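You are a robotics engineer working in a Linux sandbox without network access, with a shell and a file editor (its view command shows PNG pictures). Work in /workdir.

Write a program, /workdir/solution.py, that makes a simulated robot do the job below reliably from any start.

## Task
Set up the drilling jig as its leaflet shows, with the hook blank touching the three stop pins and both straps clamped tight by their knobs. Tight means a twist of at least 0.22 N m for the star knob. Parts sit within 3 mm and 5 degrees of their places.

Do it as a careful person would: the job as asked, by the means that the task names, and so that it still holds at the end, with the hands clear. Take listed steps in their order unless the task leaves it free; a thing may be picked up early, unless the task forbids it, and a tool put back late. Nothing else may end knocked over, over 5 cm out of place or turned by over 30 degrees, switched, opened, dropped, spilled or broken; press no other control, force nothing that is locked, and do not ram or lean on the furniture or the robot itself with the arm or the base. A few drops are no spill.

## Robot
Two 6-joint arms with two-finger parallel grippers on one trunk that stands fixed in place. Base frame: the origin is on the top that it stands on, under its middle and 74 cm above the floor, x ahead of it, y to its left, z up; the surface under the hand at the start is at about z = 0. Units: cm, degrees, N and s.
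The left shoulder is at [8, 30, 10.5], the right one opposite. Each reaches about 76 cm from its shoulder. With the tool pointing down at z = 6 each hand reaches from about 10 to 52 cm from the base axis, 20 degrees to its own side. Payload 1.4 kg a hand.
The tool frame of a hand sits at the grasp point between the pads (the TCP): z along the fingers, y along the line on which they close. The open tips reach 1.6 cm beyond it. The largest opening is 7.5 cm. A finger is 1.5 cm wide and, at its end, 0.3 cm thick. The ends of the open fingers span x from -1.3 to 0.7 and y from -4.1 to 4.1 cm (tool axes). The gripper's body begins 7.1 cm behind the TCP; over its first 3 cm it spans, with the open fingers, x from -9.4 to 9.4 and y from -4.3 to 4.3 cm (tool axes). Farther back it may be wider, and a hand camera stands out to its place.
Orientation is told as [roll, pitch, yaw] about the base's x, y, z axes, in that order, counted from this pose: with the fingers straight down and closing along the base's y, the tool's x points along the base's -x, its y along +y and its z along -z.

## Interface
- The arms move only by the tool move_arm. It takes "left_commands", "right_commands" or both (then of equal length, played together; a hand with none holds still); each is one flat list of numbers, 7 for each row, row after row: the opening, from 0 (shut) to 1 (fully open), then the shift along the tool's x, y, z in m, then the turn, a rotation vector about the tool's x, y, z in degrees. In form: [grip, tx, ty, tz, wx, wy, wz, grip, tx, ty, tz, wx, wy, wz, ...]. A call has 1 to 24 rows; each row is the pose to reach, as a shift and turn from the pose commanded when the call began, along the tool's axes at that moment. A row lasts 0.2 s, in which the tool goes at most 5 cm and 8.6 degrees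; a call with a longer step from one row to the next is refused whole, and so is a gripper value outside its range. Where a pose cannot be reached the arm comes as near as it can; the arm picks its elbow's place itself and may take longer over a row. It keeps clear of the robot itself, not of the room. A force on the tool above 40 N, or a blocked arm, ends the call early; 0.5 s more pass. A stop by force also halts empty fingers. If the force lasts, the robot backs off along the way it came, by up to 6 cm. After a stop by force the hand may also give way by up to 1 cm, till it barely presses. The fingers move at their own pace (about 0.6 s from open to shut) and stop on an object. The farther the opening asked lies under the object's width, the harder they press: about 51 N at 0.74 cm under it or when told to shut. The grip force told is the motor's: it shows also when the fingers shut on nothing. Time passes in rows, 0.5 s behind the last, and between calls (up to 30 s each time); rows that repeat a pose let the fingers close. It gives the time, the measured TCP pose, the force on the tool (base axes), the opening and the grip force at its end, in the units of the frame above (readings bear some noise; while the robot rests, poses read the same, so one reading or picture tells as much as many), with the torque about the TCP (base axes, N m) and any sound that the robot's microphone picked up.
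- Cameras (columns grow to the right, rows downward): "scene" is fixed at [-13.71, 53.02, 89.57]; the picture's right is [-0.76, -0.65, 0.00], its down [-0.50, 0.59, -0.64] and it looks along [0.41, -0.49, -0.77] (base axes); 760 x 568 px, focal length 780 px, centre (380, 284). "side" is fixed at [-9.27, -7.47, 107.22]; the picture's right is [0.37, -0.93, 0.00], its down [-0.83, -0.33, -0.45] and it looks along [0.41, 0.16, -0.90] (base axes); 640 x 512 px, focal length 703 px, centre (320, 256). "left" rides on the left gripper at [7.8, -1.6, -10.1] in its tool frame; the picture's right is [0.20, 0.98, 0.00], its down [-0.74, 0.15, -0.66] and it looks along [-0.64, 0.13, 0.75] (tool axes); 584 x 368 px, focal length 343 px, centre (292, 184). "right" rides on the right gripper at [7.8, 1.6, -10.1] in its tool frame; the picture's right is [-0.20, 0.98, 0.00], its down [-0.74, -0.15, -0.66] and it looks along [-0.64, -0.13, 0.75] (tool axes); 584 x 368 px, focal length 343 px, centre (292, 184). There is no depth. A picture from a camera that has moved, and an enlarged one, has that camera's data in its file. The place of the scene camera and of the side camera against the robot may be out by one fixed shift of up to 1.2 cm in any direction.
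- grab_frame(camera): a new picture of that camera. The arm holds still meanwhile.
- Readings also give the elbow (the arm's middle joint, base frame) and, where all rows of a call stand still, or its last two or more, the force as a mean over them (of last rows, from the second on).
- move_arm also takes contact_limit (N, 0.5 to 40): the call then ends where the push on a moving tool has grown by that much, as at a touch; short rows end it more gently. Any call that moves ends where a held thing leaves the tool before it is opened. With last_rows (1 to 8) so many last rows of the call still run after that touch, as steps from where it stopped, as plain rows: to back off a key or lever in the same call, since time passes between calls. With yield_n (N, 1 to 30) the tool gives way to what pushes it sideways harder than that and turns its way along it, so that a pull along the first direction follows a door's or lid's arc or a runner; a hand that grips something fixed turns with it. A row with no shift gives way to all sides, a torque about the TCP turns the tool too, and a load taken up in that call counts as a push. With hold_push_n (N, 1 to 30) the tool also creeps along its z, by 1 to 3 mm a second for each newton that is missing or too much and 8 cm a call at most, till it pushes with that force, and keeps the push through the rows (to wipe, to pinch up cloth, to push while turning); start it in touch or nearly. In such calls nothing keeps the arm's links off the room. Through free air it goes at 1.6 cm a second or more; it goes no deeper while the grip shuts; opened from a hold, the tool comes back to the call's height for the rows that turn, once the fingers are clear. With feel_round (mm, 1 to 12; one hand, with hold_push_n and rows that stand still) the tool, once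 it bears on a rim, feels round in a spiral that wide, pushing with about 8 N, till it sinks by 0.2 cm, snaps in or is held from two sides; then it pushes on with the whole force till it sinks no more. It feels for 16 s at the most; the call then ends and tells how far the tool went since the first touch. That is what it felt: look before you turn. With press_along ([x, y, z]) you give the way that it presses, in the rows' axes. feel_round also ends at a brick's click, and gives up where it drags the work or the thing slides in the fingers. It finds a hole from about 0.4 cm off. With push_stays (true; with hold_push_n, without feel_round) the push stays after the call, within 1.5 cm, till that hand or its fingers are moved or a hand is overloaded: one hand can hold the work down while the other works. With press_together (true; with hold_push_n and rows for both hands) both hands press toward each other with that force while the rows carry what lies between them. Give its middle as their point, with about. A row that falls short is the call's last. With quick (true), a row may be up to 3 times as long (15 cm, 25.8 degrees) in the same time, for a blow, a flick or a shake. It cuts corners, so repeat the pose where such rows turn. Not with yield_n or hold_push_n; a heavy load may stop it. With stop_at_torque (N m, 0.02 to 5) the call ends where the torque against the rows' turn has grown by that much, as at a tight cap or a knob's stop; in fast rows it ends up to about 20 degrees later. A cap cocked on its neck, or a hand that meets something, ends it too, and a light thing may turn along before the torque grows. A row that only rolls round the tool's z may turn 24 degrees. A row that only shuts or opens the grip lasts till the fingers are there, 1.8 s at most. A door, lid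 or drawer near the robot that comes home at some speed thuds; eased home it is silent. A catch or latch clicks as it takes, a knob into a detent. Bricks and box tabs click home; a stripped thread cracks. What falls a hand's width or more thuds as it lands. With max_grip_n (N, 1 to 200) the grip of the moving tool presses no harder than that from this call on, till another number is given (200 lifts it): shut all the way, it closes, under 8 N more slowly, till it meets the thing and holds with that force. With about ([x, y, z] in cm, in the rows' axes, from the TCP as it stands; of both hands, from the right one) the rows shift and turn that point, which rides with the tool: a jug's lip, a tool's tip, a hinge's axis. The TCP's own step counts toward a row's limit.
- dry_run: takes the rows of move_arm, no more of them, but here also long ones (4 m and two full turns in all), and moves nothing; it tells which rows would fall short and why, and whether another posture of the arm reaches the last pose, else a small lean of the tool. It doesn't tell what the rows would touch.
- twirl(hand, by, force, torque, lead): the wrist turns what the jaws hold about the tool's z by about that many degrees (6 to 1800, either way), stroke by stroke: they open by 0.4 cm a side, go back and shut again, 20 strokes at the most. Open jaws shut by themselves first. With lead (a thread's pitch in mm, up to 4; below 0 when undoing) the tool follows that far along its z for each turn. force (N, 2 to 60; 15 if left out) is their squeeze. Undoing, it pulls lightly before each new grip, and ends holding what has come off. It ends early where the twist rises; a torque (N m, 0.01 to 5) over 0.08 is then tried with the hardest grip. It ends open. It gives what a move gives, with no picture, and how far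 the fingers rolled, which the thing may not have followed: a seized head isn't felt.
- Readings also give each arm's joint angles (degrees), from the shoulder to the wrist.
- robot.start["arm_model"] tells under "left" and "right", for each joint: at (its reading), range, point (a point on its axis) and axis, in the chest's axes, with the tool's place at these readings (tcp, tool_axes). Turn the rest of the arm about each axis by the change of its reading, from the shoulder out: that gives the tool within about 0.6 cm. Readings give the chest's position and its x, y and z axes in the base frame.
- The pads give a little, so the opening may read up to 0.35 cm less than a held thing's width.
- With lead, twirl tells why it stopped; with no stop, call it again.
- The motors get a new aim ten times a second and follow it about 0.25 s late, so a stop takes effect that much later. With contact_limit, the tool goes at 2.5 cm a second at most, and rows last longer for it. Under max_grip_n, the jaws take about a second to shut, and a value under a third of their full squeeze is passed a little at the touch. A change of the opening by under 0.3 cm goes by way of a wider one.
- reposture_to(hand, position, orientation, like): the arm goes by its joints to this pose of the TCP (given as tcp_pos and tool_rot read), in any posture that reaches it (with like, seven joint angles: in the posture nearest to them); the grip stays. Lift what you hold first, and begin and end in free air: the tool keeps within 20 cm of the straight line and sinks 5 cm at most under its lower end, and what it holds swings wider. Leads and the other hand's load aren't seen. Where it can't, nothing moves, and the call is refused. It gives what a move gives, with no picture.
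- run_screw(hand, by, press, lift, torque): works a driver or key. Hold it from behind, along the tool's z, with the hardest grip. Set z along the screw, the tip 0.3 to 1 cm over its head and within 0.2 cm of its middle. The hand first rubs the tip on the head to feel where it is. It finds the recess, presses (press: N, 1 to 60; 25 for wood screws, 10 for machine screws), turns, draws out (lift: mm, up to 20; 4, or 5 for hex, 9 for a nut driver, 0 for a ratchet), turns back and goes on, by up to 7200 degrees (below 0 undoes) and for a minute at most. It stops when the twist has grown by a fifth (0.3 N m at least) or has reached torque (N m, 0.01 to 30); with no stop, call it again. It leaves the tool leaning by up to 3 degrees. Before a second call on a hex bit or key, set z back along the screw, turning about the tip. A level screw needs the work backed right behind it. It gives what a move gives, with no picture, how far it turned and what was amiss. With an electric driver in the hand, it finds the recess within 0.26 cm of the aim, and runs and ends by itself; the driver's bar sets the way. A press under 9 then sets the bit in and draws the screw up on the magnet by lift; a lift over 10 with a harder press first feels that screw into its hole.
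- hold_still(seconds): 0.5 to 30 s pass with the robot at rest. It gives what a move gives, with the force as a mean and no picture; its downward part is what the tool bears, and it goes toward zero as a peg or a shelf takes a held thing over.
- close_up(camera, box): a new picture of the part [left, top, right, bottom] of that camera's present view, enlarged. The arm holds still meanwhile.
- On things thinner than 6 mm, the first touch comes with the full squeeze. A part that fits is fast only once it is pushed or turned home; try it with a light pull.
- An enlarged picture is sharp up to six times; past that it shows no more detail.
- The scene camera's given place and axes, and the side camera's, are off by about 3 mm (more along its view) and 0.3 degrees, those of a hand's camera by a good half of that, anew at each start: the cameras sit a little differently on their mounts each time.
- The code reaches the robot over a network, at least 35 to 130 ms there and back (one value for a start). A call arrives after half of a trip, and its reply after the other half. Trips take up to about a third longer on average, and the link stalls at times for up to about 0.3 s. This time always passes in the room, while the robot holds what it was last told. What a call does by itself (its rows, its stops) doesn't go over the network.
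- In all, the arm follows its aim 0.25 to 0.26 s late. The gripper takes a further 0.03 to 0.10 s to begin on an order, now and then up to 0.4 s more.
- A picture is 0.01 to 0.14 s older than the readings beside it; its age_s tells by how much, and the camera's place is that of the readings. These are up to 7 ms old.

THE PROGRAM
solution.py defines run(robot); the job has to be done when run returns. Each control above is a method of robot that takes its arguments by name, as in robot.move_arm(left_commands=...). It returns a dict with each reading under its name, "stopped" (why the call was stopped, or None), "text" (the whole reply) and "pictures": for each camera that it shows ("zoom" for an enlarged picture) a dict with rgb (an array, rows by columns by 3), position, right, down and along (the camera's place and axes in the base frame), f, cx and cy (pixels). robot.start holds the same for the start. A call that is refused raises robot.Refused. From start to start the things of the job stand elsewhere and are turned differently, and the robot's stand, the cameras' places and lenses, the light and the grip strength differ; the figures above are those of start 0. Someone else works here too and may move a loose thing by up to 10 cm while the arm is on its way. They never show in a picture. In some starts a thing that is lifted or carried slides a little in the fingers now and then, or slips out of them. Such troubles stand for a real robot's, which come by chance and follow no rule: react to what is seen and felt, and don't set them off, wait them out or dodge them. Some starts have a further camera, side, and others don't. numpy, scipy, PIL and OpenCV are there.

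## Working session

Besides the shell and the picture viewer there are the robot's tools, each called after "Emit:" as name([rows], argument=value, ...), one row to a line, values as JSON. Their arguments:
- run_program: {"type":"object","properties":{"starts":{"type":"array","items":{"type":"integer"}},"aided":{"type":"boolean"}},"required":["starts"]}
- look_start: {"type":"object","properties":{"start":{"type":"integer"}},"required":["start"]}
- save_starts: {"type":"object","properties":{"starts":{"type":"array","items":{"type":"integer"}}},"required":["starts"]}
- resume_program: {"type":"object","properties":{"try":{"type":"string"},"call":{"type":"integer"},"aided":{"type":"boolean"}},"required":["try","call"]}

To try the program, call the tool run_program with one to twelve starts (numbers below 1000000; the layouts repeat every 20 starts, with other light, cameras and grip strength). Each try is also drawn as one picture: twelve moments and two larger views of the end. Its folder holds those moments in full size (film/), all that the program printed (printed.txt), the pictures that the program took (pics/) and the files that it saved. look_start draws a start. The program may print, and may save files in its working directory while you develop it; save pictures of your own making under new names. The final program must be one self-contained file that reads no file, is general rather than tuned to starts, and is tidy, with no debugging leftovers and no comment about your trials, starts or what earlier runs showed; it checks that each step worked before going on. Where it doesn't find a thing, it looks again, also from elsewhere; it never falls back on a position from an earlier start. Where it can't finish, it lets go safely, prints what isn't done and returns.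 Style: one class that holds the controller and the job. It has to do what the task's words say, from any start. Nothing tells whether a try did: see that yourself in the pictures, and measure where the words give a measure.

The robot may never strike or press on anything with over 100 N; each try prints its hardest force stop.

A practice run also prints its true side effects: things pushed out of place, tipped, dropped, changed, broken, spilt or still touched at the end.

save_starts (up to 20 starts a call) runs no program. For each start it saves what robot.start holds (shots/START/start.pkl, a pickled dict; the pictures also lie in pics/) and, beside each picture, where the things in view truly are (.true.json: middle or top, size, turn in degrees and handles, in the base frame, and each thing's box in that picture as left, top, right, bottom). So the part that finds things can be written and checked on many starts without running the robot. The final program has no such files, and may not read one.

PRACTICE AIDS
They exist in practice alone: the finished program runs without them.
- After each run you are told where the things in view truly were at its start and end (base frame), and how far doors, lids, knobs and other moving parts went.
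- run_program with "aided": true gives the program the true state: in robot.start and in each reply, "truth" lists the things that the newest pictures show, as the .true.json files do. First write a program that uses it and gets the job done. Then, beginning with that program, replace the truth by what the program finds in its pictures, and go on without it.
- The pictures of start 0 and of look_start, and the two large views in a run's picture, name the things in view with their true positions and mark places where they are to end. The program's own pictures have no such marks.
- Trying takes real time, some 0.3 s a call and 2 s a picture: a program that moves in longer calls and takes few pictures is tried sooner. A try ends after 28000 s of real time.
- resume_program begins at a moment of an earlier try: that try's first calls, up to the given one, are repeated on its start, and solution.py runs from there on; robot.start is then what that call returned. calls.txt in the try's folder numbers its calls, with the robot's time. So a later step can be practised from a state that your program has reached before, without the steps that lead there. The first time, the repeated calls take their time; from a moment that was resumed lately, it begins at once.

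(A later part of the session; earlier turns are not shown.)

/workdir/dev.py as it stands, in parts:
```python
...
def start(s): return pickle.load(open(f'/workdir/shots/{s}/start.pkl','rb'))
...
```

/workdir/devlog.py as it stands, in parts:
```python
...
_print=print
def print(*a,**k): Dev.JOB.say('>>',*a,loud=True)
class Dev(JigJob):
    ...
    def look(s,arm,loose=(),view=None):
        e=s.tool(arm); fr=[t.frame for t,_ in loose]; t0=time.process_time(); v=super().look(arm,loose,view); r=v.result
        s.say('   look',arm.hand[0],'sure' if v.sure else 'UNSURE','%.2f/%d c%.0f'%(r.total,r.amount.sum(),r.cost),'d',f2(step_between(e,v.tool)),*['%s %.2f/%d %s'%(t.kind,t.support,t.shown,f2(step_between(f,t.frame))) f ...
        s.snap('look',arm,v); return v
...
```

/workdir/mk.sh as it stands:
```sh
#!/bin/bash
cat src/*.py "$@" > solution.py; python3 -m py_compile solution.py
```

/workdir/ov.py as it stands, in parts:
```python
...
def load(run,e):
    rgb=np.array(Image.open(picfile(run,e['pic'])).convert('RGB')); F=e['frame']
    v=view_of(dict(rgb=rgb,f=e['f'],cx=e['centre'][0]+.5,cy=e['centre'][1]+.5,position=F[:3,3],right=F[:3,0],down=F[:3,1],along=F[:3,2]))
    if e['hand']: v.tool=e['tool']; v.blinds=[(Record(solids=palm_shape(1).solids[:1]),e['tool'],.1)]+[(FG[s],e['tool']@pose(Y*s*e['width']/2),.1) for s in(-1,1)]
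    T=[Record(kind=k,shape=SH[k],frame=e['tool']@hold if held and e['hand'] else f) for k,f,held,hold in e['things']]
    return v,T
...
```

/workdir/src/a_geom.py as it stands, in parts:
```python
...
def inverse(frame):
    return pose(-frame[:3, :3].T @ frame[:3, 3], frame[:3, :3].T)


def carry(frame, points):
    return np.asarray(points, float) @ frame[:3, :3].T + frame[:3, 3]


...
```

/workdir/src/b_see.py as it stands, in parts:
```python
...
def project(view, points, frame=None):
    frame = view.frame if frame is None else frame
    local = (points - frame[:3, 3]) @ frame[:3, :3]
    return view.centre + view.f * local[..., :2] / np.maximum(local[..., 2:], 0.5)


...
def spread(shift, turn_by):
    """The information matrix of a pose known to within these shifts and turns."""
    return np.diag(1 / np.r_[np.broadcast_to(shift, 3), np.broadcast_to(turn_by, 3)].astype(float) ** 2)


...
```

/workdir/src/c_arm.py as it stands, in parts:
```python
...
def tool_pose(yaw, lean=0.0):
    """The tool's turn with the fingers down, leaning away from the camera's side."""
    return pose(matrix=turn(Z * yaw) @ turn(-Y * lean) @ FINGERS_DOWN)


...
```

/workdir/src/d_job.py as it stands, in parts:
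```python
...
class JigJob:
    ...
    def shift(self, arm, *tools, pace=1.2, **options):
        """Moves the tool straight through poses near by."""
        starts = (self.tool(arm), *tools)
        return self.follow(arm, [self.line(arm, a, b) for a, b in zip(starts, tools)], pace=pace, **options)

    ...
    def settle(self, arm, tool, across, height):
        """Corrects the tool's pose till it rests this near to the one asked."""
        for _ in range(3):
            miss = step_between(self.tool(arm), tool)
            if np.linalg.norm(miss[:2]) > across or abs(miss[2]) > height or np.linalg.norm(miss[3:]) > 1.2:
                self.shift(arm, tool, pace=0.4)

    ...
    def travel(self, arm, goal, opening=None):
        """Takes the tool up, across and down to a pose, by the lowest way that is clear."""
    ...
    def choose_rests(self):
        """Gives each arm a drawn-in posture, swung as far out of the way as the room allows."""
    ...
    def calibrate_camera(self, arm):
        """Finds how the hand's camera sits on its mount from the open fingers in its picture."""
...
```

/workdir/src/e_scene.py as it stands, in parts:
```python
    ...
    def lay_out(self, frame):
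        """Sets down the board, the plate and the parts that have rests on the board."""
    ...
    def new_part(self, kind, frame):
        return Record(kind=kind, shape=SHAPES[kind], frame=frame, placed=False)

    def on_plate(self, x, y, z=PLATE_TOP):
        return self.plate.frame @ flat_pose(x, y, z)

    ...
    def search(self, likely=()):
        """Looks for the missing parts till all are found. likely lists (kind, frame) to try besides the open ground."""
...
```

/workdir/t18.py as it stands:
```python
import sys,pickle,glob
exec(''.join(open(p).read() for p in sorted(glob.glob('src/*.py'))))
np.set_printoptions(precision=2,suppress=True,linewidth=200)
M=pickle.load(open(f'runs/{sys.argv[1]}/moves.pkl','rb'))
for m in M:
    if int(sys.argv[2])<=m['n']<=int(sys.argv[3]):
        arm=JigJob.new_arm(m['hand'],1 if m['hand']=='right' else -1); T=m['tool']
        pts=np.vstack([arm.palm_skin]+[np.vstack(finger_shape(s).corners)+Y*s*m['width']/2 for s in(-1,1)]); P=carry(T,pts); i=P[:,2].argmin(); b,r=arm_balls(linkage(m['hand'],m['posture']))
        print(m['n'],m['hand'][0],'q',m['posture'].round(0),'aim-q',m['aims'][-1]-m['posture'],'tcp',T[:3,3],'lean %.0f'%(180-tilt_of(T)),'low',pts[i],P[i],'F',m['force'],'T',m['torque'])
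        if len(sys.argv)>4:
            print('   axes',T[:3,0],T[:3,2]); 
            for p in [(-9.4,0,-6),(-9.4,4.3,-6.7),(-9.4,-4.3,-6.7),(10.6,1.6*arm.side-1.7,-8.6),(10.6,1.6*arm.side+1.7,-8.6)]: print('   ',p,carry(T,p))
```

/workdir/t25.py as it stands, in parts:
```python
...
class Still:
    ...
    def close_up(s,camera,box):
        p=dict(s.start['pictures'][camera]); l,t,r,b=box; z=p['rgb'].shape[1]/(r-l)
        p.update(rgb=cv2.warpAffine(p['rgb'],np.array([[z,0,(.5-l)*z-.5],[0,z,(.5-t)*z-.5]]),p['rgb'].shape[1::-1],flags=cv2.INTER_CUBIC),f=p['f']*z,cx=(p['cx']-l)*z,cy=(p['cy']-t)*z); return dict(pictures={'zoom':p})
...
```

Emit:
run_program(starts=[12,17,20,21,22,23,24,26,27,28,30,31], aided=true)

```text
start 12: the program ran to its end; ended at 993 s after 468 calls; force stops 0; side effects: none; picture: runs/017_start12/film.png
truly, at the start (base frame, cm): stop pin middle [21.0, 22.5, 3.5], turned -90.0 degrees; stop pin middle [21.0, 28.0, 3.5], turned -90.0 degrees; stop pin middle [21.0, 33.5, 3.5], turned -90.0 degrees; hook blank middle [29.5, 30.5, 2.2], turned -87.0 degrees; drilling template middle [39.5, 30.5, 2.5], turned -90.0 degrees; small drill bush middle [41.6, -21.0, 2.2], turned -105.0 degrees; large drill bush middle [18.6, -40.8, 1.1], turned 10.0 degrees; heel block middle [52.1, -29.6, 2.5], turned 44.0 degrees; clamp strap middle [26.8, -19.5, 2.7], turned 0.0 degrees; heel block middle [35.7, -38.2, 2.5], turned -81.0 degrees; clamp strap middle [33.6, -19.5, 2.7], turned 0.0 degrees; star knob middle [23.5, -31.5, 3.3], turned -90.0 degrees; star knob middle [32.5, -31.5, 3.3], turned -90.0 degrees; drilling jig project board middle [42.0, 4.0, 1.4], turned -90.0 degrees; jig plate middle [29.7, 4.0, 4.4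], turned -90.0 degrees; drilling jig leaflet middle [58.2, 4.0, 14.5], turned -90.0 degrees
truly, at the end (base frame, cm): stop pin middle [21.5, 0.0, 3.9], turned -122.0 degrees; stop pin middle [24.7, 13.5, 3.9], turned -136.0 degrees; stop pin middle [21.5, 8.0, 3.9], turned -149.0 degrees; hook blank middle [24.8, 4.0, 3.7], turned -90.0 degrees; drilling template middle [23.3, 3.9, 5.0], turned -90.0 degrees; small drill bush middle [24.4, 6.2, 5.7], turned -61.0 degrees; large drill bush middle [24.5, 1.7, 5.7], turned 68.0 degrees; heel block middle [35.5, 10.8, 4.1], turned 90.0 degrees; clamp strap middle [29.8, -2.8, 5.8], turned -90.0 degrees; heel block middle [35.5, -2.8, 4.1], turned -90.0 degrees; clamp strap middle [29.8, 10.7, 5.8], turned -90.0 degrees; star knob middle [29.9, 10.8, 7.6], turned 3.0 degrees; star knob middle [29.9, -2.8, 7.6], turned 17.0 degrees
468|121|993s >> The jig is set up.

start 17: the program ran to its end; ended at 882 s after 432 calls; force stops 0; side effects: none; picture: runs/017_start17/film.png
truly, at the start (base frame, cm): stop pin middle [26.0, 32.5, 3.5], turned -90.0 degrees; stop pin middle [26.0, 38.0, 3.5], turned -90.0 degrees; stop pin middle [26.0, 43.5, 3.5], turned -90.0 degrees; hook blank middle [34.5, 40.5, 2.2], turned -87.0 degrees; drilling template middle [44.5, 40.5, 2.5], turned -90.0 degrees; small drill bush middle [23.3, -19.6, 2.2], turned 65.0 degrees; large drill bush middle [17.4, -10.4, 1.0], turned -56.0 degrees; heel block middle [48.0, -6.0, 2.5], turned -94.0 degrees; clamp strap middle [31.8, -9.5, 2.7], turned 0.0 degrees; heel block middle [48.1, -23.9, 2.5], turned 74.0 degrees; clamp strap middle [38.6, -9.5, 2.7], turned 0.0 degrees; star knob middle [28.5, -21.5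, 3.3], turned -90.0 degrees; star knob middle [37.5, -21.5, 3.3], turned -90.0 degrees; jig plate middle [34.7, 14.0, 4.4], turned -90.0 degrees; drilling jig project board middle [47.0, 14.0, 1.4], turned -90.0 degrees; drilling jig leaflet middle [63.2, 14.0, 14.5], turned -90.0 degrees
truly, at the end (base frame, cm): stop pin middle [26.5, 10.0, 3.9], turned -146.0 degrees; stop pin middle [29.7, 23.5, 3.9], turned -136.0 degrees; stop pin middle [26.5, 18.0, 3.9], turned -168.0 degrees; hook blank middle [29.7, 14.0, 3.7], turned 90.0 degrees; drilling template middle [28.2, 14.1, 5.0], turned -89.0 degrees; small drill bush middle [29.3, 16.4, 5.7], turned -8.0 degrees; large drill bush middle [29.4, 11.9, 5.7], turned -9.0 degrees; heel block middle [40.5, 20.8, 4.1], turned 90.0 degrees; clamp strap middle [34.9, 7.3, 5.8], turned 90.0 degrees; heel block middle [40.5, 7.2, 4.1], turned 90.0 degrees; clamp strap middle [34.8, 20.7, 5.8], turned 91.0 degrees; star knob middle [34.9, 20.8, 7.6], turned 151.0 degrees; star knob middle [34.9, 7.2, 7.6], turned 118.0 degrees; jig plate middle [34.7, 14.0, 4.4], turned -90.0 degrees
432|113|882s >> The jig is set up.

start 20: the program ran to its end; ended at 1060 s after 511 calls; force stops 0; side effects: none; picture: runs/017_start20/film.png
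truly, at the start (base frame, cm): stop pin middle [26.0, 22.5, 3.5], turned -90.0 degrees; stop pin middle [26.0, 28.0, 3.5], turned -90.0 degrees; stop pin middle [26.0, 33.5, 3.5], turned -90.0 degrees; hook blank middle [34.5, 30.5, 2.2], turned -87.0 degrees; drilling template middle [44.5, 30.5, 2.5], turned -90.0 degrees; small drill bush middle [43.7, -13.4, 2.2], turned -9.0 degrees; large drill bush middle [17.8, 5.2, 1.0], turned -83.0 degrees; heel block middle [46.7, -20.4, 2.5], turned -56.0 degrees; clamp strap middle [31.8, -19.5, 2.7], turned 0.0 degrees; heel block middle [49.7, -30.7, 2.5], turned -140.0 degrees; clamp strap middle [38.6, -19.5, 2.7], turned 0.0 degrees; star knob middle [28.5, -31.5, 3.3], turned -90.0 degrees; star knob middle [37.5, -31.5, 3.3], turned -90.0 degrees; jig plate middle [34.7, 4.0, 4.4], turned -90.0 degrees; drilling jig project board middle [47.0, 4.0, 1.4], turned -90.0 degrees; drilling jig leaflet middle [63.2, 4.0, 14.5], turned -90.0 degrees
truly, at the end (base frame, cm): stop pin middle [26.5, 8.0, 3.9], turned -121.0 degrees; stop pin middle [29.8, 13.5, 3.9], turned -120.0 degrees; stop pin middle [26.5, 0.0, 3.9], turned -166.0 degrees; hook blank middle [29.8, 4.0, 3.7], turned -90.0 degrees; drilling template middle [28.2, 4.0, 5.0], turned -90.0 degrees; small drill bush middle [29.4, 6.2, 5.7], turned -25.0 degrees; large drill bush middle [29.4, 1.7, 5.7], turned -68.0 degrees; heel block middle [40.5, -2.8, 4.1], turned -90.0 degrees; clamp strap middle [35.0, -2.7, 5.8], turned -90.0 degrees; heel block middle [40.5, 10.8, 4.1], turned 90.0 degrees; clamp strap middle [34.8, 10.7, 5.8], turned -90.0 degrees; star knob middle [34.9, 10.8, 7.6], turned 64.0 degrees; star knob middle [34.9, -2.8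, 7.6], turned 19.0 degrees
511|121|1060s >> The jig is set up.

start 21: the program ran to its end; ended at 930 s after 451 calls; force stops 0; side effects: none; picture: runs/017_start21/film.png
truly, at the start (base frame, cm): stop pin middle [26.0, 32.5, 3.5], turned -90.0 degrees; stop pin middle [26.0, 38.0, 3.5], turned -90.0 degrees; stop pin middle [26.0, 43.5, 3.5], turned -90.0 degrees; hook blank middle [34.5, 40.5, 2.2], turned -87.0 degrees; drilling template middle [44.5, 40.5, 2.5], turned -90.0 degrees; small drill bush middle [21.9, 6.6, 2.2], turned 155.0 degrees; large drill bush middle [41.7, -26.8, 2.2], turned -176.0 degrees; heel block middle [50.1, -18.4, 2.5], turned -58.0 degrees; clamp strap middle [31.8, -9.5, 2.7], turned 0.0 degrees; heel block middle [17.3, -4.5, 1.9], turned 40.0 degrees; clamp strap middle [38.6, -9.5, 2.7], turned 0.0 degrees; star knob middle [28.5, -21.5, 3.3], turned -90.0 degrees; star knob middle [37.5, -21.5, 3.3], turned -90.0 degrees; jig plate middle [34.8, 14.0, 4.4], turned -90.0 degrees; drilling jig project board middle [47.0, 14.0, 1.4], turned -90.0 degrees; drilling jig leaflet middle [63.2, 14.0, 14.5], turned -90.0 degrees
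truly, at the end (base frame, cm): stop pin middle [26.5, 18.0, 3.9], turned -121.0 degrees; stop pin middle [29.7, 23.6, 3.9], turned -122.0 degrees; stop pin middle [26.5, 10.0, 3.9], turned -167.0 degrees; hook blank middle [29.8, 14.1, 3.7], turned 90.0 degrees; drilling template middle [28.3, 14.0, 5.0], turned -90.0 degrees; small drill bush middle [29.4, 16.3, 5.7], turned -160.0 degrees; large drill bush middle [29.4, 11.8, 5.7], turned -117.0 degrees; heel block middle [40.5, 20.8, 4.1], turned 90.0 degrees; clamp strap middle [34.8, 7.3, 5.8], turned 90.0 degrees; heel block middle [40.4, 7.2, 4.1], turned 90.0 degrees; clamp strap middle [34.8, 20.9, 5.8], turned 91.0 degrees; star knob middle [34.9, 20.8, 7.6], turned 74.0 degrees; star knob middle [34.9, 7.2, 7.6], turned 48.0 degrees; jig plate middle [34.7, 14.0, 4.4], turned -90.0 degrees
451|122|930s >> The jig is set up.

start 22: the program ran to its end; ended at 1049 s after 534 calls; force stops 0; side effects: none; picture: runs/017_start22/film.png
truly, at the start (base frame, cm): stop pin middle [26.0, 27.5, 3.5], turned -90.0 degrees; stop pin middle [26.0, 33.0, 3.5], turned -90.0 degrees; stop pin middle [26.0, 38.5, 3.5], turned -90.0 degrees; hook blank middle [32.7, 35.6, 2.2], turned 102.0 degrees; drilling template middle [44.5, 35.5, 2.5], turned -90.0 degrees; small drill bush middle [19.9, -8.2, 1.0], turned -31.0 degrees; large drill bush middle [16.5, -3.0, 1.0], turned 41.0 degrees; heel block middle [48.6, -32.5, 2.5], turned 121.0 degrees; clamp strap middle [31.8, -14.5, 2.7], turned 0.0 degrees; heel block middle [46.5, -18.1, 2.5], turned -128.0 degrees; clamp strap middle [38.6, -14.5, 2.7], turned 0.0 degrees; star knob middle [28.5, -26.5, 3.3], turned -90.0 degrees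; star knob middle [37.5, -26.5, 3.3], turned -90.0 degrees; jig plate middle [34.7, 9.0, 4.4], turned -90.0 degrees; drilling jig project board middle [47.0, 9.0, 1.4], turned -90.0 degrees; drilling jig leaflet middle [63.2, 9.0, 14.5], turned -90.0 degrees
truly, at the end (base frame, cm): stop pin middle [26.5, 5.1, 3.9], turned -135.0 degrees; stop pin middle [26.5, 13.1, 3.9], turned -136.0 degrees; stop pin middle [29.8, 18.6, 3.9], turned -135.0 degrees; hook blank middle [29.8, 9.0, 3.7], turned -90.0 degrees; drilling template middle [28.2, 9.1, 5.0], turned -89.0 degrees; small drill bush middle [29.4, 11.4, 5.7], turned -60.0 degrees; large drill bush middle [29.5, 6.9, 5.7], turned 85.0 degrees; heel block middle [40.5, 2.2, 4.1], turned 90.0 degrees; clamp strap middle [34.9, 2.2, 5.8], turned -90.0 degrees; heel block middle [40.5, 15.9, 4.1], turned 90.0 degrees; clamp strap middle [34.8, 15.8, 5.8], turned 90.0 degrees; star knob middle [34.9, 15.8, 7.6], turned 75.0 degrees; star knob middle [34.9, 2.2, 7.6], turned 17.0 degrees; jig plate middle [34.8, 9.0, 4.4], turned -90.0 degrees
534|117|1049s >> The jig is set up.

start 23: the program ran to its end; ended at 917 s after 445 calls; force stops 0; side effects: none; picture: runs/017_start23/film.png
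truly, at the start (base frame, cm): stop pin middle [26.0, 32.5, 3.5], turned -90.0 degrees; stop pin middle [26.0, 38.0, 3.5], turned -90.0 degrees; stop pin middle [26.0, 43.5, 3.5], turned -90.0 degrees; hook blank middle [34.5, 40.5, 2.2], turned -87.0 degrees; drilling template middle [44.5, 40.5, 2.5], turned -90.0 degrees; small drill bush middle [25.1, -26.3, 2.2], turned -167.0 degrees; large drill bush middle [18.6, 17.1, 1.0], turned 168.0 degrees; heel block middle [47.0, -18.9, 2.5], turned 26.0 degrees; clamp strap middle [31.8, -9.5, 2.7], turned 0.0 degrees; heel block middle [21.8, -19.3, 2.5], turned 12.0 degrees; clamp strap middle [38.6, -9.5, 2.7], turned 0.0 degrees; star knob middle [28.5, -21.5, 3.3], turned -90.0 degrees; star knob middle [37.5, -21.5, 3.3], turned -90.0 degrees; jig plate middle [34.7, 14.0, 4.4], turned -90.0 degrees; drilling jig project board middle [47.0, 14.0, 1.4], turned -90.0 degrees; drilling jig leaflet middle [63.2, 14.0, 14.5], turned -90.0 degrees
truly, at the end (base frame, cm): stop pin middle [26.5, 18.0, 3.9], turned -136.0 degrees; stop pin middle [26.5, 10.0, 3.9], turned -168.0 degrees; stop pin middle [29.8, 23.6, 3.9], turned -149.0 degrees; hook blank middle [29.7, 14.1, 3.7], turned 90.0 degrees; drilling template middle [28.2, 13.9, 5.0], turned -91.0 degrees; small drill bush middle [29.4, 16.1, 5.7], turned -98.0 degrees; large drill bush middle [29.3, 11.6, 5.7], turned 153.0 degrees; heel block middle [40.5, 20.8, 4.1], turned -90.0 degrees; clamp strap middle [35.0, 7.3, 5.8], turned 90.0 degrees; heel block middle [40.5, 7.2, 4.1], turned 90.0 degrees; clamp strap middle [34.8, 20.9, 5.8], turned 90.0 degrees; star knob middle [34.9, 20.8, 7.6], turned 83.0 degrees; star knob middle [34.9, 7.2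, 7.6], turned 59.0 degrees; jig plate middle [34.8, 14.0, 4.4], turned -90.0 degrees
445|110|917s >> The jig is set up.

start 24: the program ran to its end; ended at 913 s after 448 calls; force stops 0; side effects: none; picture: runs/017_start24/film.png
truly, at the start (base frame, cm): stop pin middle [26.0, 22.5, 3.5], turned -90.0 degrees; stop pin middle [26.0, 28.0, 3.5], turned -90.0 degrees; stop pin middle [26.0, 33.5, 3.5], turned -90.0 degrees; hook blank middle [33.1, 38.6, 2.2], turned -88.0 degrees; drilling template middle [44.5, 30.5, 2.5], turned -90.0 degrees; small drill bush middle [40.2, -36.8, 2.2], turned 49.0 degrees; large drill bush middle [49.9, -33.5, 2.2], turned 161.0 degrees; heel block middle [57.8, -27.2, 2.5], turned 5.0 degrees; clamp strap middle [31.8, -19.5, 2.7], turned 0.0 degrees; heel block middle [46.5, -21.3, 2.5], turned 170.0 degrees; clamp strap middle [38.6, -19.5, 2.7], turned 0.0 degrees; star knob middle [28.5, -31.5, 3.3], turned -90.0 degrees; star knob middle [37.5, -31.5, 3.3], turned -90.0 degrees; jig plate middle [34.7, 4.0, 4.4], turned -90.0 degrees; drilling jig project board middle [47.0, 4.0, 1.4], turned -90.0 degrees; drilling jig leaflet middle [63.2, 4.0, 14.5], turned -90.0 degrees
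truly, at the end (base frame, cm): stop pin middle [26.5, 0.0, 3.9], turned -134.0 degrees; stop pin middle [29.8, 13.6, 3.9], turned -121.0 degrees; stop pin middle [26.5, 8.0, 3.9], turned -150.0 degrees; hook blank middle [29.8, 4.0, 3.7], turned 90.0 degrees; drilling template middle [28.2, 4.0, 5.0], turned -90.0 degrees; small drill bush middle [29.5, 6.3, 5.7], turned 110.0 degrees; large drill bush middle [29.4, 1.8, 5.7], turned 157.0 degrees; heel block middle [40.5, 10.8, 4.1], turned -90.0 degrees; clamp strap middle [34.8, -2.9, 5.8], turned -90.0 degrees; heel block middle [40.4, -2.8, 4.1], turned 90.0 degrees; clamp strap middle [34.8, 10.7, 5.8], turned -90.0 degrees; star knob middle [34.9, 10.8, 7.6], turned 60.0 degrees; star knob middle [34.9, -2.8, 7.6], turned 22.0 degrees
448|112|913s >> The jig is set up.

start 26: the program ran to its end; ended at 874 s after 426 calls; force stops 0; side effects: none; picture: runs/017_start26/film.png
truly, at the start (base frame, cm): stop pin middle [21.0, 17.5, 3.5], turned -90.0 degrees; stop pin middle [21.0, 23.0, 3.5], turned -90.0 degrees; stop pin middle [21.0, 28.5, 3.5], turned -90.0 degrees; hook blank middle [28.8, 33.6, 2.2], turned -68.0 degrees; drilling template middle [39.5, 25.5, 2.5], turned -90.0 degrees; small drill bush middle [45.9, -14.4, 2.2], turned 110.0 degrees; large drill bush middle [31.9, -46.4, 1.0], turned 104.0 degrees; heel block middle [43.0, -21.0, 2.5], turned -94.0 degrees; clamp strap middle [26.8, -24.5, 2.7], turned 0.0 degrees; heel block middle [46.7, -34.6, 2.5], turned 146.0 degrees; clamp strap middle [33.6, -24.5, 2.7], turned 0.0 degrees; star knob middle [23.5, -36.5, 3.3], turned -90.0 degrees; star knob middle [32.5, -36.5, 3.3], turned -90.0 degrees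; drilling jig project board middle [42.0, -1.0, 1.4], turned -90.0 degrees; jig plate middle [29.7, -1.0, 4.4], turned -90.0 degrees; drilling jig leaflet middle [58.2, -1.0, 14.5], turned -90.0 degrees
truly, at the end (base frame, cm): stop pin middle [24.7, 8.5, 3.9], turned -90.0 degrees; stop pin middle [21.5, -5.0, 3.9], turned -131.0 degrees; stop pin middle [21.5, 3.0, 3.9], turned -150.0 degrees; hook blank middle [24.8, -1.0, 3.7], turned -90.0 degrees; drilling template middle [23.2, -1.0, 5.0], turned -90.0 degrees; small drill bush middle [24.4, 1.3, 5.7], turned 81.0 degrees; large drill bush middle [24.4, -3.3, 5.7], turned -120.0 degrees; heel block middle [35.5, 5.8, 4.1], turned -90.0 degrees; clamp strap middle [30.0, -7.8, 5.8], turned -90.0 degrees; heel block middle [35.5, -7.8, 4.1], turned 90.0 degrees; clamp strap middle [29.8, 5.7, 5.8], turned -90.0 degrees; star knob middle [29.9, 5.8, 7.6], turned -8.0 degrees; star knob middle [29.9, -7.8, 7.6], turned 16.0 degrees
426|102|874s >> The jig is set up.

start 27: the program ran to its end; ended at 1016 s after 484 calls; force stops 0; side effects: none; picture: runs/017_start27/film.png
truly, at the start (base frame, cm): stop pin middle [26.0, 22.5, 3.5], turned -90.0 degrees; stop pin middle [26.0, 28.0, 3.5], turned -90.0 degrees; stop pin middle [26.0, 33.5, 3.5], turned -90.0 degrees; hook blank middle [31.8, 35.1, 2.2], turned -91.0 degrees; drilling template middle [44.5, 30.5, 2.5], turned -90.0 degrees; small drill bush middle [54.6, -29.6, 2.2], turned -127.0 degrees; large drill bush middle [18.4, 8.4, 1.0], turned -95.0 degrees; heel block middle [18.3, -20.3, 2.0], turned 24.0 degrees; clamp strap middle [31.8, -19.5, 2.7], turned 0.0 degrees; heel block middle [48.3, -33.6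, 2.5], turned -176.0 degrees; clamp strap middle [38.6, -19.5, 2.7], turned 0.0 degrees; star knob middle [28.5, -31.5, 3.3], turned -90.0 degrees; star knob middle [37.5, -31.5, 3.3], turned -90.0 degrees; jig plate middle [34.7, 4.0, 4.4], turned -90.0 degrees; drilling jig project board middle [47.0, 4.0, 1.4], turned -90.0 degrees; drilling jig leaflet middle [63.2, 4.0, 14.5], turned -90.0 degrees
truly, at the end (base frame, cm): stop pin middle [29.7, 13.6, 3.9], turned -104.0 degrees; stop pin middle [26.5, 8.0, 3.9], turned -135.0 degrees; stop pin middle [26.5, 0.0, 3.9], turned -167.0 degrees; hook blank middle [29.7, 4.1, 3.7], turned 90.0 degrees; drilling template middle [28.2, 4.1, 5.0], turned -90.0 degrees; small drill bush middle [29.4, 6.4, 5.7], turned -65.0 degrees; large drill bush middle [29.4, 1.9, 5.7], turned -125.0 degrees; heel block middle [40.5, -2.8, 4.1], turned -90.0 degrees; clamp strap middle [34.9, -2.7, 5.8], turned -90.0 degrees; heel block middle [40.5, 10.9, 4.1], turned 90.0 degrees; clamp strap middle [34.9, 10.8, 5.8], turned -90.0 degrees; star knob middle [34.9, 10.8, 7.6], turned 62.0 degrees; star knob middle [34.9, -2.8, 7.6], turned 6.0 degrees
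484|114|1016s >> The jig is set up.

start 28: the program ran to its end; ended at 1067 s after 493 calls; force stops 0; side effects: none; picture: runs/017_start28/film.png
truly, at the start (base frame, cm): stop pin middle [26.0, 22.5, 3.5], turned -90.0 degrees; stop pin middle [26.0, 28.0, 3.5], turned -90.0 degrees; stop pin middle [26.0, 33.5, 3.5], turned -90.0 degrees; hook blank middle [33.0, 36.3, 2.2], turned 91.0 degrees; drilling template middle [44.5, 30.5, 2.5], turned -90.0 degrees; small drill bush middle [21.4, -35.7, 2.2], turned 134.0 degrees; large drill bush middle [17.5, -5.9, 1.0], turned -121.0 degrees; heel block middle [48.2, -19.7, 2.5], turned -82.0 degrees; clamp strap middle [31.8, -19.5, 2.7], turned 0.0 degrees; heel block middle [46.1, -28.4, 2.5], turned -5.0 degrees; clamp strap middle [38.6, -19.5, 2.7], turned 0.0 degrees; star knob middle [28.5, -31.5, 3.3], turned -90.0 degrees; star knob middle [37.5, -31.5, 3.3], turned -90.0 degrees; jig plate middle [34.7, 4.0, 4.4], turned -90.0 degrees; drilling jig project board middle [47.0, 4.0, 1.4], turned -90.0 degrees; drilling jig leaflet middle [63.2, 4.0, 14.5], turned -90.0 degrees
truly, at the end (base frame, cm): stop pin middle [26.5, 8.0, 3.9], turned -104.0 degrees; stop pin middle [29.8, 13.5, 3.9], turned -122.0 degrees; stop pin middle [26.5, 0.0, 3.9], turned -164.0 degrees; hook blank middle [29.8, 4.0, 3.7], turned -90.0 degrees; drilling template middle [28.2, 4.1, 5.0], turned -90.0 degrees; small drill bush middle [29.4, 6.3, 5.7], turned -166.0 degrees; large drill bush middle [29.4, 1.8, 5.7], turned -106.0 degrees; heel block middle [40.5, -2.8, 4.1], turned -90.0 degrees; clamp strap middle [34.9, -2.9, 5.8], turned -90.0 degrees; heel block middle [40.6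, 10.7, 4.1], turned 90.0 degrees; clamp strap middle [34.9, 10.7, 5.8], turned -90.0 degrees; star knob middle [34.9, 10.8, 7.6], turned 54.0 degrees; star knob middle [34.9, -2.8, 7.6], turned 6.0 degrees
493|116|1067s >> The jig is set up.

start 30: the program ran to its end; ended at 919 s after 434 calls; force stops 0; side effects: none; picture: runs/017_start30/film.png
truly, at the start (base frame, cm): stop pin middle [26.0, 2.5, 3.5], turned -90.0 degrees; stop pin middle [26.0, 8.0, 3.5], turned -90.0 degrees; stop pin middle [26.0, 13.5, 3.5], turned -90.0 degrees; hook blank middle [36.2, 9.7, 2.2], turned -86.0 degrees; drilling template middle [44.5, 10.5, 2.5], turned -90.0 degrees; small drill bush middle [30.5, -30.9, 2.2], turned 57.0 degrees; large drill bush middle [21.7, -58.8, 2.2], turned -165.0 degrees; heel block middle [47.4, -38.8, 2.5], turned 104.0 degrees; clamp strap middle [31.8, -39.5, 2.7], turned 0.0 degrees; heel block middle [55.4, -51.0, 2.5], turned -133.0 degrees; clamp strap middle [38.6, -39.5, 2.7], turned 0.0 degrees; star knob middle [28.5, -51.5, 3.3], turned -90.0 degrees; star knob middle [37.5, -51.5, 3.3], turned -90.0 degrees
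truly, at the end (base frame, cm): stop pin middle [26.5, -20.0, 3.9], turned -121.0 degrees; stop pin middle [26.5, -12.0, 3.9], turned -90.0 degrees; stop pin middle [29.7, -6.4, 3.9], turned -121.0 degrees; hook blank middle [29.7, -15.9, 3.7], turned -90.0 degrees; drilling template middle [28.2, -16.0, 5.0], turned -90.0 degrees; small drill bush middle [29.4, -13.8, 5.7], turned 43.0 degrees; large drill bush middle [29.4, -18.3, 5.7], turned -37.0 degrees; heel block middle [40.5, -22.8, 4.1], turned 90.0 degrees; clamp strap middle [35.0, -22.9, 5.8], turned 90.0 degrees; heel block middle [40.5, -9.2, 4.1], turned -90.0 degrees; clamp strap middle [34.9, -9.3, 5.8], turned 90.0 degrees; star knob middle [34.9, -22.8, 7.6], turned 46.0 degrees; star knob middle [34.9, -9.2, 7.6], turned 73.0 degrees; jig plate middle [34.7, -16.0, 4.4], turned -90.0 degrees
434|105|919s >> The jig is set up.

start 31: the program ran to its end; ended at 989 s after 469 calls; force stops 0; side effects: none; picture: runs/017_start31/film.png
truly, at the start (base frame, cm): stop pin middle [26.0, 22.5, 3.5], turned -90.0 degrees; stop pin middle [26.0, 28.0, 3.5], turned -90.0 degrees; stop pin middle [26.0, 33.5, 3.5], turned -90.0 degrees; hook blank middle [34.2, 38.7, 2.2], turned 97.0 degrees; drilling template middle [44.5, 30.5, 2.5], turned -90.0 degrees; small drill bush middle [19.9, -25.9, 1.0], turned 85.0 degrees; large drill bush middle [18.6, 7.1, 1.0], turned 131.0 degrees; heel block middle [36.0, -41.1, 2.0], turned 99.0 degrees; clamp strap middle [31.8, -19.5, 2.7], turned 0.0 degrees; heel block middle [51.8, -28.1, 2.5], turned -178.0 degrees; clamp strap middle [38.6, -19.5, 2.7], turned 0.0 degrees; star knob middle [28.5, -31.5, 3.3], turned -90.0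 degrees; star knob middle [37.5, -31.5, 3.3], turned -90.0 degrees; jig plate middle [34.7, 4.0, 4.4], turned -90.0 degrees; drilling jig project board middle [47.0, 4.0, 1.4], turned -90.0 degrees; drilling jig leaflet middle [63.2, 4.0, 14.5], turned -90.0 degrees
truly, at the end (base frame, cm): stop pin middle [26.5, 0.0, 3.9], turned -135.0 degrees; stop pin middle [29.7, 13.6, 3.9], turned -123.0 degrees; stop pin middle [26.5, 8.0, 3.9], turned -149.0 degrees; hook blank middle [29.8, 4.0, 3.7], turned -90.0 degrees; drilling template middle [28.2, 4.1, 5.0], turned -89.0 degrees; small drill bush middle [29.4, 6.3, 5.7], turned 55.0 degrees; large drill bush middle [29.4, 1.9, 5.7], turned 102.0 degrees; heel block middle [40.4, -2.8, 4.1], turned 90.0 degrees; clamp strap middle [34.8, -2.9, 5.8], turned -90.0 degrees; heel block middle [40.6, 10.8, 4.1], turned -90.0 degrees; clamp strap middle [34.9, 10.7, 5.8], turned -90.0 degrees; star knob middle [34.9, 10.8, 7.6], turned 59.0 degrees; star knob middle [34.9, -2.8, 7.6], turned 17.0 degrees
469|111|989s >> The jig is set up.
```

```bash
cd /workdir; for s in 12 17 20 21 22 23 24 26 27 28 30 31; do echo "--- $s"; grep -v "jig is set up" runs/017_start$s/brief.txt | sed -e 's/screw:True/S/g' | cut -c1-260 | tail -9; done
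```

```text
--- 12
pin:l0/2 pin:l0/3 pin:l0/1 bla:l0/0 gap[0.07 0.07 -0.02] push gap[-0.03 -0.04 0.02] tem:l0/1 gap[-0.02 -0.02 -0.02] sma:r0/1 lar:r12r-33r0/2 blo:r0/1 blo:r19/1 str:r0/1 str:r13/1 gap[-0.03 -0.04 0.03] kno:r0/3 S kno:r0l0/1 S S gap[-0.04 -0.04 0.03]
--- 17
255|84|431s    held knob 0.90 d [0.06 -0.02 -0.01 -0.08 2.92 -0.08] w 3.65 true[13.93 -4.23] y16 t1 z1.5 [13.97 -4.15 1.40]
274|89|469s    held knob 0.84 d [0.03 0.00 0.11 0.17 4.82 -0.05] w 3.66 true[35.03 7.07] y170 t1 z8.7 [34.95 6.93 8.72]
346|99|660s    held knob 0.92 d [0.07 -0.01 -0.01 -0.05 2.72 -0.01] w 3.65 true[14.03 -4.23] y15 t1 z1.6 [14.06 -4.09 1.46]
365|104|699s    held knob 0.81 d [0.04 0.00 0.08 0.09 4.39 -0.07] w 3.65 true[35.13 20.57] y-170 t1 z8.8 [35.18 20.54 8.74]
pin:l0/2 pin:l0/1 pin:l0/1 bla:l0/0 gap[-0.03 -0.03 0.06] push push gap[-0.05 -0.04 0.01] tem:l0/1 gap[-0.06 -0.04 -0.02] sma:l-10/1 lar:l0/1 blo:r13/2 blo:r7l0/1 str:l7/1 str:l13/3 gap[-0.06 -0.04 -0.02] kno:r0l0/3 S kno:r0l0/1 S S gap[-0.05 -0.03 -0.01]
--- 20
92|39|159s    ! {} ['stopped in row 9 (left hand): the held thing left the tool; the commanded pose is now the measured one'] 0.0 7.51
93|39|160s >> Trouble: the template has slipped out of the fingers.
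198|68|358s    held block 0.83 d [-0.06 0.00 0.26 -0.18 -1.08 0.02] w 5.06 true[14.02 0.46] y0 t1 z1.0 [14.19 0.49 0.87]
239|78|433s    held strap 0.80 d [0.03 0.00 0.06 0.11 0.10 0.08] w 2.14 true[35.62 -3.44] y-90 t1 z8.6 [35.59 -3.44 8.85]
257|83|462s    held strap 0.82 d [0.16 -0.00 0.22 0.09 3.65 -0.07] w 2.15 true[35.22 10.46] y-90 t5 z8.2 [35.13 10.51 8.68]
305|96|575s    held knob 0.88 d [0.06 -0.01 -0.02 -0.15 2.79 -0.08] w 3.63 true[35.52 -3.14] y70 t1 z9.0 [35.57 -3.16 9.02]
414|111|826s    held knob 0.87 d [0.03 0.01 0.05 0.06 1.87 0.04] w 3.65 true[35.02 10.56] y110 t3 z8.8 [34.98 10.51 8.84]
pin:l0/2 pin:l0/2 pin:l0/2 bla:l0/0 gap[-0.03 -0.02 0.02] tem:l0l0/1 gap[0.00 -0.00 0.00] sma:r0/10 lar:l0/6 blo:r0/2 blo:r0l0/2 str:r0/1 str:r19/5 gap[0.00 -0.03 0.08] push push gap[-0.01 -0.03 0.08] push push gap[-0.01 -0.04 0.08] kno:r0/3 S kno:r0l0/6 S S g
--- 21
227|81|395s    held strap 0.77 d [-0.00 0.01 0.15 -0.19 -0.37 -0.00] w 2.15 true[35.42 7.76] y90 t1 z8.6 [35.44 7.76 8.63]
290|97|507s    held knob 0.83 d [0.04 0.01 0.07 0.10 4.15 0.01] w 3.64 true[35.62 7.96] y100 t1 z8.8 [35.66 7.85 8.79]
378|112|733s    held knob 0.83 d [0.04 0.01 0.06 0.08 4.50 -0.08] w 3.63 true[35.42 21.56] y120 t1 z8.7 [35.43 21.51 8.64]
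pin:l0/3 pin:l0/3 pin:l0/1 bla:l0/0 gap[-0.03 -0.01 -0.01] tem:l0/2 gap[-0.00 0.00 -0.05] sma:l0/7 lar:r13/2 blo:l0/3 blo:r0l0/3 str:l7/2 str:l13/1 gap[0.00 -0.01 -0.11] kno:r0l0/2 S kno:r0l0/5 S S gap[-0.00 -0.01 -0.10]
--- 22
262|87|462s    held knob 0.85 d [0.07 -0.01 0.02 -0.19 3.91 -0.16] w 3.64 true[35.66 1.89] y71 t1 z9.1 [35.76 1.96 8.98]
439|107|820s    held knob 0.92 d [0.02 0.01 0.06 0.19 1.22 -0.02] w 3.65 true[35.56 15.79] y120 t4 z8.5 [35.58 15.78 8.64]
pin:l0/3 pin:l0/2 pin:l0/1 bla:l0/0 gap[0.00 0.02 -0.02] tem:l0/1 gap[-0.00 0.01 -0.02] sma:l0/1 lar:l0/1 blo:r7/1 blo:r0l0/1 str:r0/5 str:l25/1 gap[-0.01 -0.01 -0.03] kno:r0/3 S kno:r0l0/6 S S gap[-0.02 -0.01 -0.03]
--- 23
175|60|310s    held block 0.81 d [-0.08 0.00 0.43 -0.18 -1.96 -0.03] w 5.05 true[14.02 0.76] y180 t3 z0.8 [13.87 0.64 1.10]
209|70|370s    held strap 0.78 d [-0.02 0.00 -0.02 -0.14 -0.86 0.10] w 2.14 true[34.62 6.16] y90 t0 z8.7 [34.60 6.13 8.82]
pin:l0/2 pin:l0/2 pin:l0/2 bla:l0/0 gap[-0.02 -0.01 -0.01] tem:l0/1 gap[-0.04 -0.01 -0.03] sma:r19/5 lar:l0/7 blo:l13/1 blo:r0l0/1 str:l7/3 str:l13/1 gap[-0.06 -0.03 -0.10] kno:r0l0/1 S kno:r0l0/1 S S gap[-0.05 -0.04 -0.09]
--- 24
151|56|258s    held large bush 0.79 d [-0.05 -0.00 0.45 0.01 -2.37 -0.00] w 2.04 true[29.05 1.23] y157 t4 z6.3 [29.03 1.21 6.37]
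167|61|284s    held block 0.75 d [-0.03 0.00 0.26 0.01 -1.91 0.04] w 5.04 true[40.55 -3.87] y90 t1 z4.4 [40.64 -3.90 4.41]
206|71|362s    held block 0.66 d [-0.03 -0.00 0.63 0.14 -1.02 -0.23] w 5.06 true[40.65 9.83] y-90 t2 z4.5 [40.67 9.88 4.54]
pin:l0/3 pin:l0/1 pin:l0/2 bla:l0/0 gap[-0.00 -0.00 0.05] push push gap[-0.02 -0.05 0.01] tem:l0/1 gap[-0.01 -0.04 -0.02] sma:r7/1 lar:r0/1 blo:r7/2 blo:r0l0/2 str:r0/1 str:r19/1 gap[-0.01 -0.05 -0.03] kno:r0/2 S kno:r0l0/6 S S gap[-0.01 -0.05 -0.02]
--- 26
124|46|219s >> Trouble: the large bush is not where it was.
332|93|641s    held knob 0.85 d [0.06 0.01 0.07 -0.05 4.58 0.03] w 3.69 true[30.02 5.56] y40 t1 z9.0 [30.02 5.44 9.07]
pin:l0/1 pin:l0/2 pin:l0/2 bla:l0/0 gap[0.01 0.01 -0.01] tem:l0/1 gap[-0.02 -0.00 -0.04] sma:r0/5 lar:r0r0/2 blo:r0/2 blo:r13/3 str:r0/1 str:r13/1 gap[-0.01 -0.01 -0.00] kno:r0/1 S kno:r0l0/4 S S gap[-0.02 -0.02 0.00]
--- 27
393|101|775s    held knob 0.84 d [0.06 0.01 0.03 0.07 3.71 0.02] w 3.66 true[35.37 10.76] y109 t1 z8.7 [35.28 10.68 8.77]
403|102|800s   does not sit knob [-0.01 -0.08 -0.34 5.59 2.62 -148.89] true[35.57 10.76] y-120 t0 z7.0
415|106|826s    held knob 0.81 d [0.09 -0.01 0.07 0.03 4.61 -0.01] w 3.66 true[35.67 10.76] y-12 t0 z7.0 [35.46 10.68 7.09]
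pin:l0/1 pin:l0/3 pin:l0/2 bla:l0/0 gap[0.01 0.04 -0.02] push gap[-0.05 -0.04 -0.01] tem:l0/1 gap[-0.06 -0.05 -0.01] sma:r13/1 lar:l0/5 blo:r7/2 blo:r0l0/2 str:r0/1 str:r19/1 gap[-0.09 -0.10 0.02] kno:r0/6 S kno:r0l0l0/5 S S gap[-0.09 -0.10 0.03]
--- 28
271|87|522s    held knob 0.87 d [0.06 -0.01 0.02 -0.11 3.70 -0.17] w 3.63 true[34.79 -2.13] y61 t2 z9.2 [34.88 -2.19 9.14]
378|97|762s    held knob 0.78 d [0.04 -0.01 0.01 -0.09 2.72 -0.08] w 3.65 true[13.89 -0.23] y-29 t2 z1.2 [14.02 -0.29 1.19]
396|102|800s    held knob 0.91 d [0.06 0.01 0.03 0.04 4.09 0.03] w 3.64 true[34.79 11.47] y109 t1 z8.7 [34.75 11.33 8.75]
411|104|834s   does not sit knob [-0.04 -0.09 -0.41 5.73 2.84 -149.02] true[34.79 11.37] y-120 t0 z7.0
421|107|858s    ! {} ['left hand out of reach, approached as far as the arm can: row 2 (row 2: joint 4 at its end (1 is at the shoulder); short by 1.3 cm and 1.0 degrees)'] 3.67 5.14
432|108|895s    ! {} ['left hand out of reach, approached as far as the arm can: row 3 (row 3: joint 6 at its end (1 is at the shoulder); short by 0.9 cm and 3.0 degrees)'] 5.18 5.14
pin:l0/1 pin:l0/2 pin:l0/2 bla:l0/0 gap[-0.00 -0.01 -0.01] tem:l0/1 gap[-0.02 -0.02 -0.03] sma:r0/1 lar:l0/2 blo:r7/1 blo:r0l0/1 str:r0/5 str:r19/4 gap[-0.04 -0.05 0.05] push push gap[-0.05 -0.06 0.05] kno:r0/1 S kno:r0l0l0/8 S S gap[-0.05 -0.05 0.06]
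--- 30
82|33|160s    held blank 0.80 d [0.06 0.01 0.36 -0.06 -0.63 0.04] w 5.44 true[29.97 -16.27] y-90 t1 z7.1 [30.00 -16.20 7.11]
136|47|267s >> Trouble: the large bush is not where it was.
pin:r0/1 pin:r0/1 pin:l0/1 bla:r13/0 gap[-0.05 -0.01 0.01] tem:l19/1 gap[-0.04 -0.00 -0.04] sma:r0/1 lar:r0r0/1 blo:r0/1 blo:r19/1 str:r0/1 str:r0/2 gap[-0.07 -0.02 0.04] push push gap[-0.06 -0.03 0.05] kno:r0/1 S kno:r0/5 S S gap[-0.08 -0.04 0.05]
--- 31
pin:l0/2 pin:l0/3 pin:l0/1 bla:l0/0 gap[0.03 0.05 -0.02] push gap[-0.03 -0.04 0.01] tem:l0/1 gap[-0.01 -0.03 -0.02] sma:r-10/5 lar:l0/4 blo:r7/1 blo:r0l0/1 str:r0/3 str:r19/5 gap[0.00 -0.03 0.01] kno:r0/4 S kno:r0l0/1 S S gap[-0.01 -0.02 0.01]
```

```bash
cd /workdir && for s in 12 17 20 21 22 23 24 26 27 28 30 31; do echo "--- $s: $(grep -B1 '^[0-9|s]* *look.*knob' runs/017_start$s/trace.txt | grep -c zzz) $(python3 - <<E
import re
L=open('runs/017_start$s/trace.txt').read().split('\n'); out=[]; last=None
for l in L:
    if ' turn ' in l: last=l
    if 'SCREW' in l: out.append(re.search(r'T \[(.*?)\]',last)[1].split()[-1]+'/lag'+re.search(r'lag ([-\d.]+)',last)[1])
print(*out)
E
)"; done
```

```text
--- 12: 0 0.76/lag5.1 0.74/lag5.0 0.68/lag3.9
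--- 17: 0 0.68/lag3.6 0.68/lag3.4 0.74/lag5.0
--- 20: 0 0.79/lag5.0 0.66/lag4.1 0.77/lag4.2
--- 21: 0 0.72/lag4.9 0.66/lag3.9 0.79/lag4.6
--- 22: 0 0.78/lag5.5 0.7/lag4.6 0.8/lag4.5
--- 23: 0 0.78/lag4.0 0.72/lag4.8 0.76/lag4.6
--- 24: 0 0.85/lag5.1 0.79/lag5.7 0.76/lag4.5
--- 26: 0 0.68/lag3.4 0.66/lag4.3 0.73/lag3.7
--- 27: 0 0.66/lag4.6 0.69/lag3.9 0.68/lag4.5
--- 28: 0 0.77/lag5.1 0.82/lag4.8 0.71/lag3.9
--- 30: 0 0.71/lag4.8 0.67/lag4.0 0.87/lag3.8
--- 31: 0 0.85/lag5.5 0.84/lag5.1 0.8/lag4.9
```

```bash
cd /workdir && cp -r src old/src_017 && cat > mkslit.py <<'E'
import sys,pickle,numpy as np,os
run=sys.argv[1]; L=pickle.load(open(f'runs/{run}/log.pkl','rb')); e=L[-1]
open('tmp/slit.py','w').write('THINGS=%r\n'%[(k,f.round(4).tolist()) for k,f,_,_ in e['things']]+'''
def run(robot):
    class R0:
        def __init__(s,r): s.r=r; s.start=dict(r.start); s.start.setdefault('pictures',{}); s.Refused=r.Refused
        def __getattr__(s,n): return getattr(s.r,n)
    j=Dev(R0(robot)); j.SUM=[]; j.route=''
    try:
        j.lay_out(np.array(THINGS[0][1])); j.things=j.things[:2]+[j.new_part(k,np.array(f)) for k,f in THINGS[2:]]; j.choose_rests()
        arm=j.arms[0]; j.arms[1].parked=True; j.arms[1].rest=j.arms[1].posture
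        j.travel(arm,j.on_plate(-8,10.6,14)@tool_pose(0),7.5); j.calibrate_camera(arm); j.look(arm); j.look(arm)
        blank=[t for t in j.things if t.kind=='blank'][0]; pin=max((t for t in j.things if t.kind=='pin'),key=lambda t:t.frame[1,3])
        for y in (10.62,10.62):
            T=j.on_plate(-8,y,9)@tool_pose(0); j.shift(arm,T); j.settle(arm,T,.05,.3)
            v=j.look(arm,[(blank,spread((0.1,0.3,0.01),(0.05,0.05,.5))),(pin,spread(0.03,(1.5,1.5,0.1)))])
            _print('cam',carry(inverse(j.plate.frame),v.frame[:3,3]).round(2),'blank y %.3f'%carry(inverse(j.plate.frame),blank.frame[:3,3])[1],'pin y',carry(inverse(j.plate.frame)@pin.frame,[Z*1.2,Z*3.1])[:,1].round(3))
        c=project(v,j.on_plate(-4.99,9.2,4.2)[None,:3,3])[0]; j.robot.close_up(camera='left',box=[int(x) for x in (*(c-(49,31)),*(c+(49,31)))])
    except Exception: _print(traceback.format_exc())
''')
os.system('./mk.sh devlog.py tmp/slit.py'); print(open(f'runs/{run}/calls.txt').read().strip().split('\n')[-1][:80])
E
python3 mkslit.py 017_start20; grep -A8 "gaps" runs/017_start20/trace.txt | grep "gaps\|push" | cut -c1-150; python3 t18.py 017_start20 262 272 | cut -c1-200
```

```text
511 1059.8 s move_arm
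84|36|147s   gaps [-0.03 -0.02 0.02] 0.83 lean [-0.03 0.04] [-0.03 -0.01] [0.00 0.01] true[30.22 3.66] y-90 t0 z2.8
117|47|198s   gaps [0.00 -0.00 0.00] 0.86 lean [-0.01 0.06] [-0.00 0.04] [0.03 0.06] true[30.32 3.66] y-90 t0 z2.8
270|86|494s   gaps [0.00 -0.03 0.08] 0.86 lean [-0.02 -0.00] [-0.01 0.03] [0.00 0.01] true[30.32 3.66] y-90 t0 z2.8
270|86|494s   push (0, -9, 0)
275|87|508s   push (2.75, 0, 0)
282|89|523s   gaps [-0.01 -0.03 0.08] 0.83 lean [-0.03 -0.06] [-0.01 -0.01] [-0.01 -0.01] true[30.32 3.66] y-90 t0 z2.8
282|89|523s   push (0, -9, 0)
287|90|537s   push (2.75, 0, 0)
294|92|553s   gaps [-0.01 -0.04 0.08] 0.85 lean [-0.02 -0.08] [-0.01 -0.01] [-0.01 -0.03] true[30.32 3.66] y-90 t0 z2.8
509|121|1052s   gaps [-0.01 -0.04 0.08] 0.84 lean [-0.01 -0.08] [-0.01 -0.00] [-0.02 -0.01] true[30.32 3.66] y-90 t0 z2.8
263 r q [ 60.  47.  46.  73. -20.  57.] aim-q [-0.02 -0.22  0.14  0.2   0.12 -0.08] tcp [33.67 10.41  7.95] lean 21 low [0.59 1.33 1.56] [33.68 11.72  6.26] F [ 0.4  2.4 -0.2] T [-0.03 -0.03 -0.05]
264 r q [ 60.  44.  53.  67. -20.  57.] aim-q [ 0.04 -1.25  0.21 -0.52 -0.51  0.14] tcp [33.57 10.52  7.42] lean 23 low [ 0.59 -1.33  1.56] [33.63  9.2   5.73] F [2.7 4.3 0.2] T [-0.01  0.04 -0.01]
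265 r q [ 60.  45.  53.  67. -20.  57.] aim-q [ 0.08  0.21 -0.3  -0.4  -0.38 -0.  ] tcp [33.65 10.48  7.36] lean 22 low [ 0.59 -1.33  1.56] [33.71  9.16  5.68] F [-1.4 -3.7 -2. ] T [ 0.07  0.07 -0.03]
266 r q [ 60.  45.  53.  67. -20.  57.] aim-q [ 0.03 -0.03  0.09 -0.11 -0.09  0.  ] tcp [33.65 10.47  7.37] lean 22 low [ 0.59 -1.33  1.56] [33.7   9.15  5.69] F [-2.  -4.1 -2.7] T [-0.03 -0.12 -0.02]
267 r q [ 60.  46.  47.  72. -20.  57.] aim-q [-0.03  0.83 -0.64  0.35  0.03  0.05] tcp [33.71 10.4   9.16] lean 22 low [ 0.59 -2.08  1.56] [33.77  8.34  7.47] F [-2.9 -6.7 -2.6] T [ 0.04 -0.02  0.04]
269 r q [ 57.  23.  83.  72.  -2. -34.] aim-q [-0.38 -0.65  0.62 -0.27  0.61 -0.45] tcp [28.39 -3.82  9.6 ] lean 1 low [-0.71  4.01  1.56] [24.39 -3.13  8.01] F [1.3 3.2 1.2] T [-0.05 -0.01 -0.04]
271 r q [42. 20. 89. 68. -1. 41.] aim-q [-0.23  0.47  0.29 -0.14  0.29  0.45] tcp [30.27 -6.49  8.88] lean 0 low [0.59 0.26 1.56] [29.68 -6.24  7.32] F [1.  0.  1.6] T [-0.05  0.03  0.04]
```

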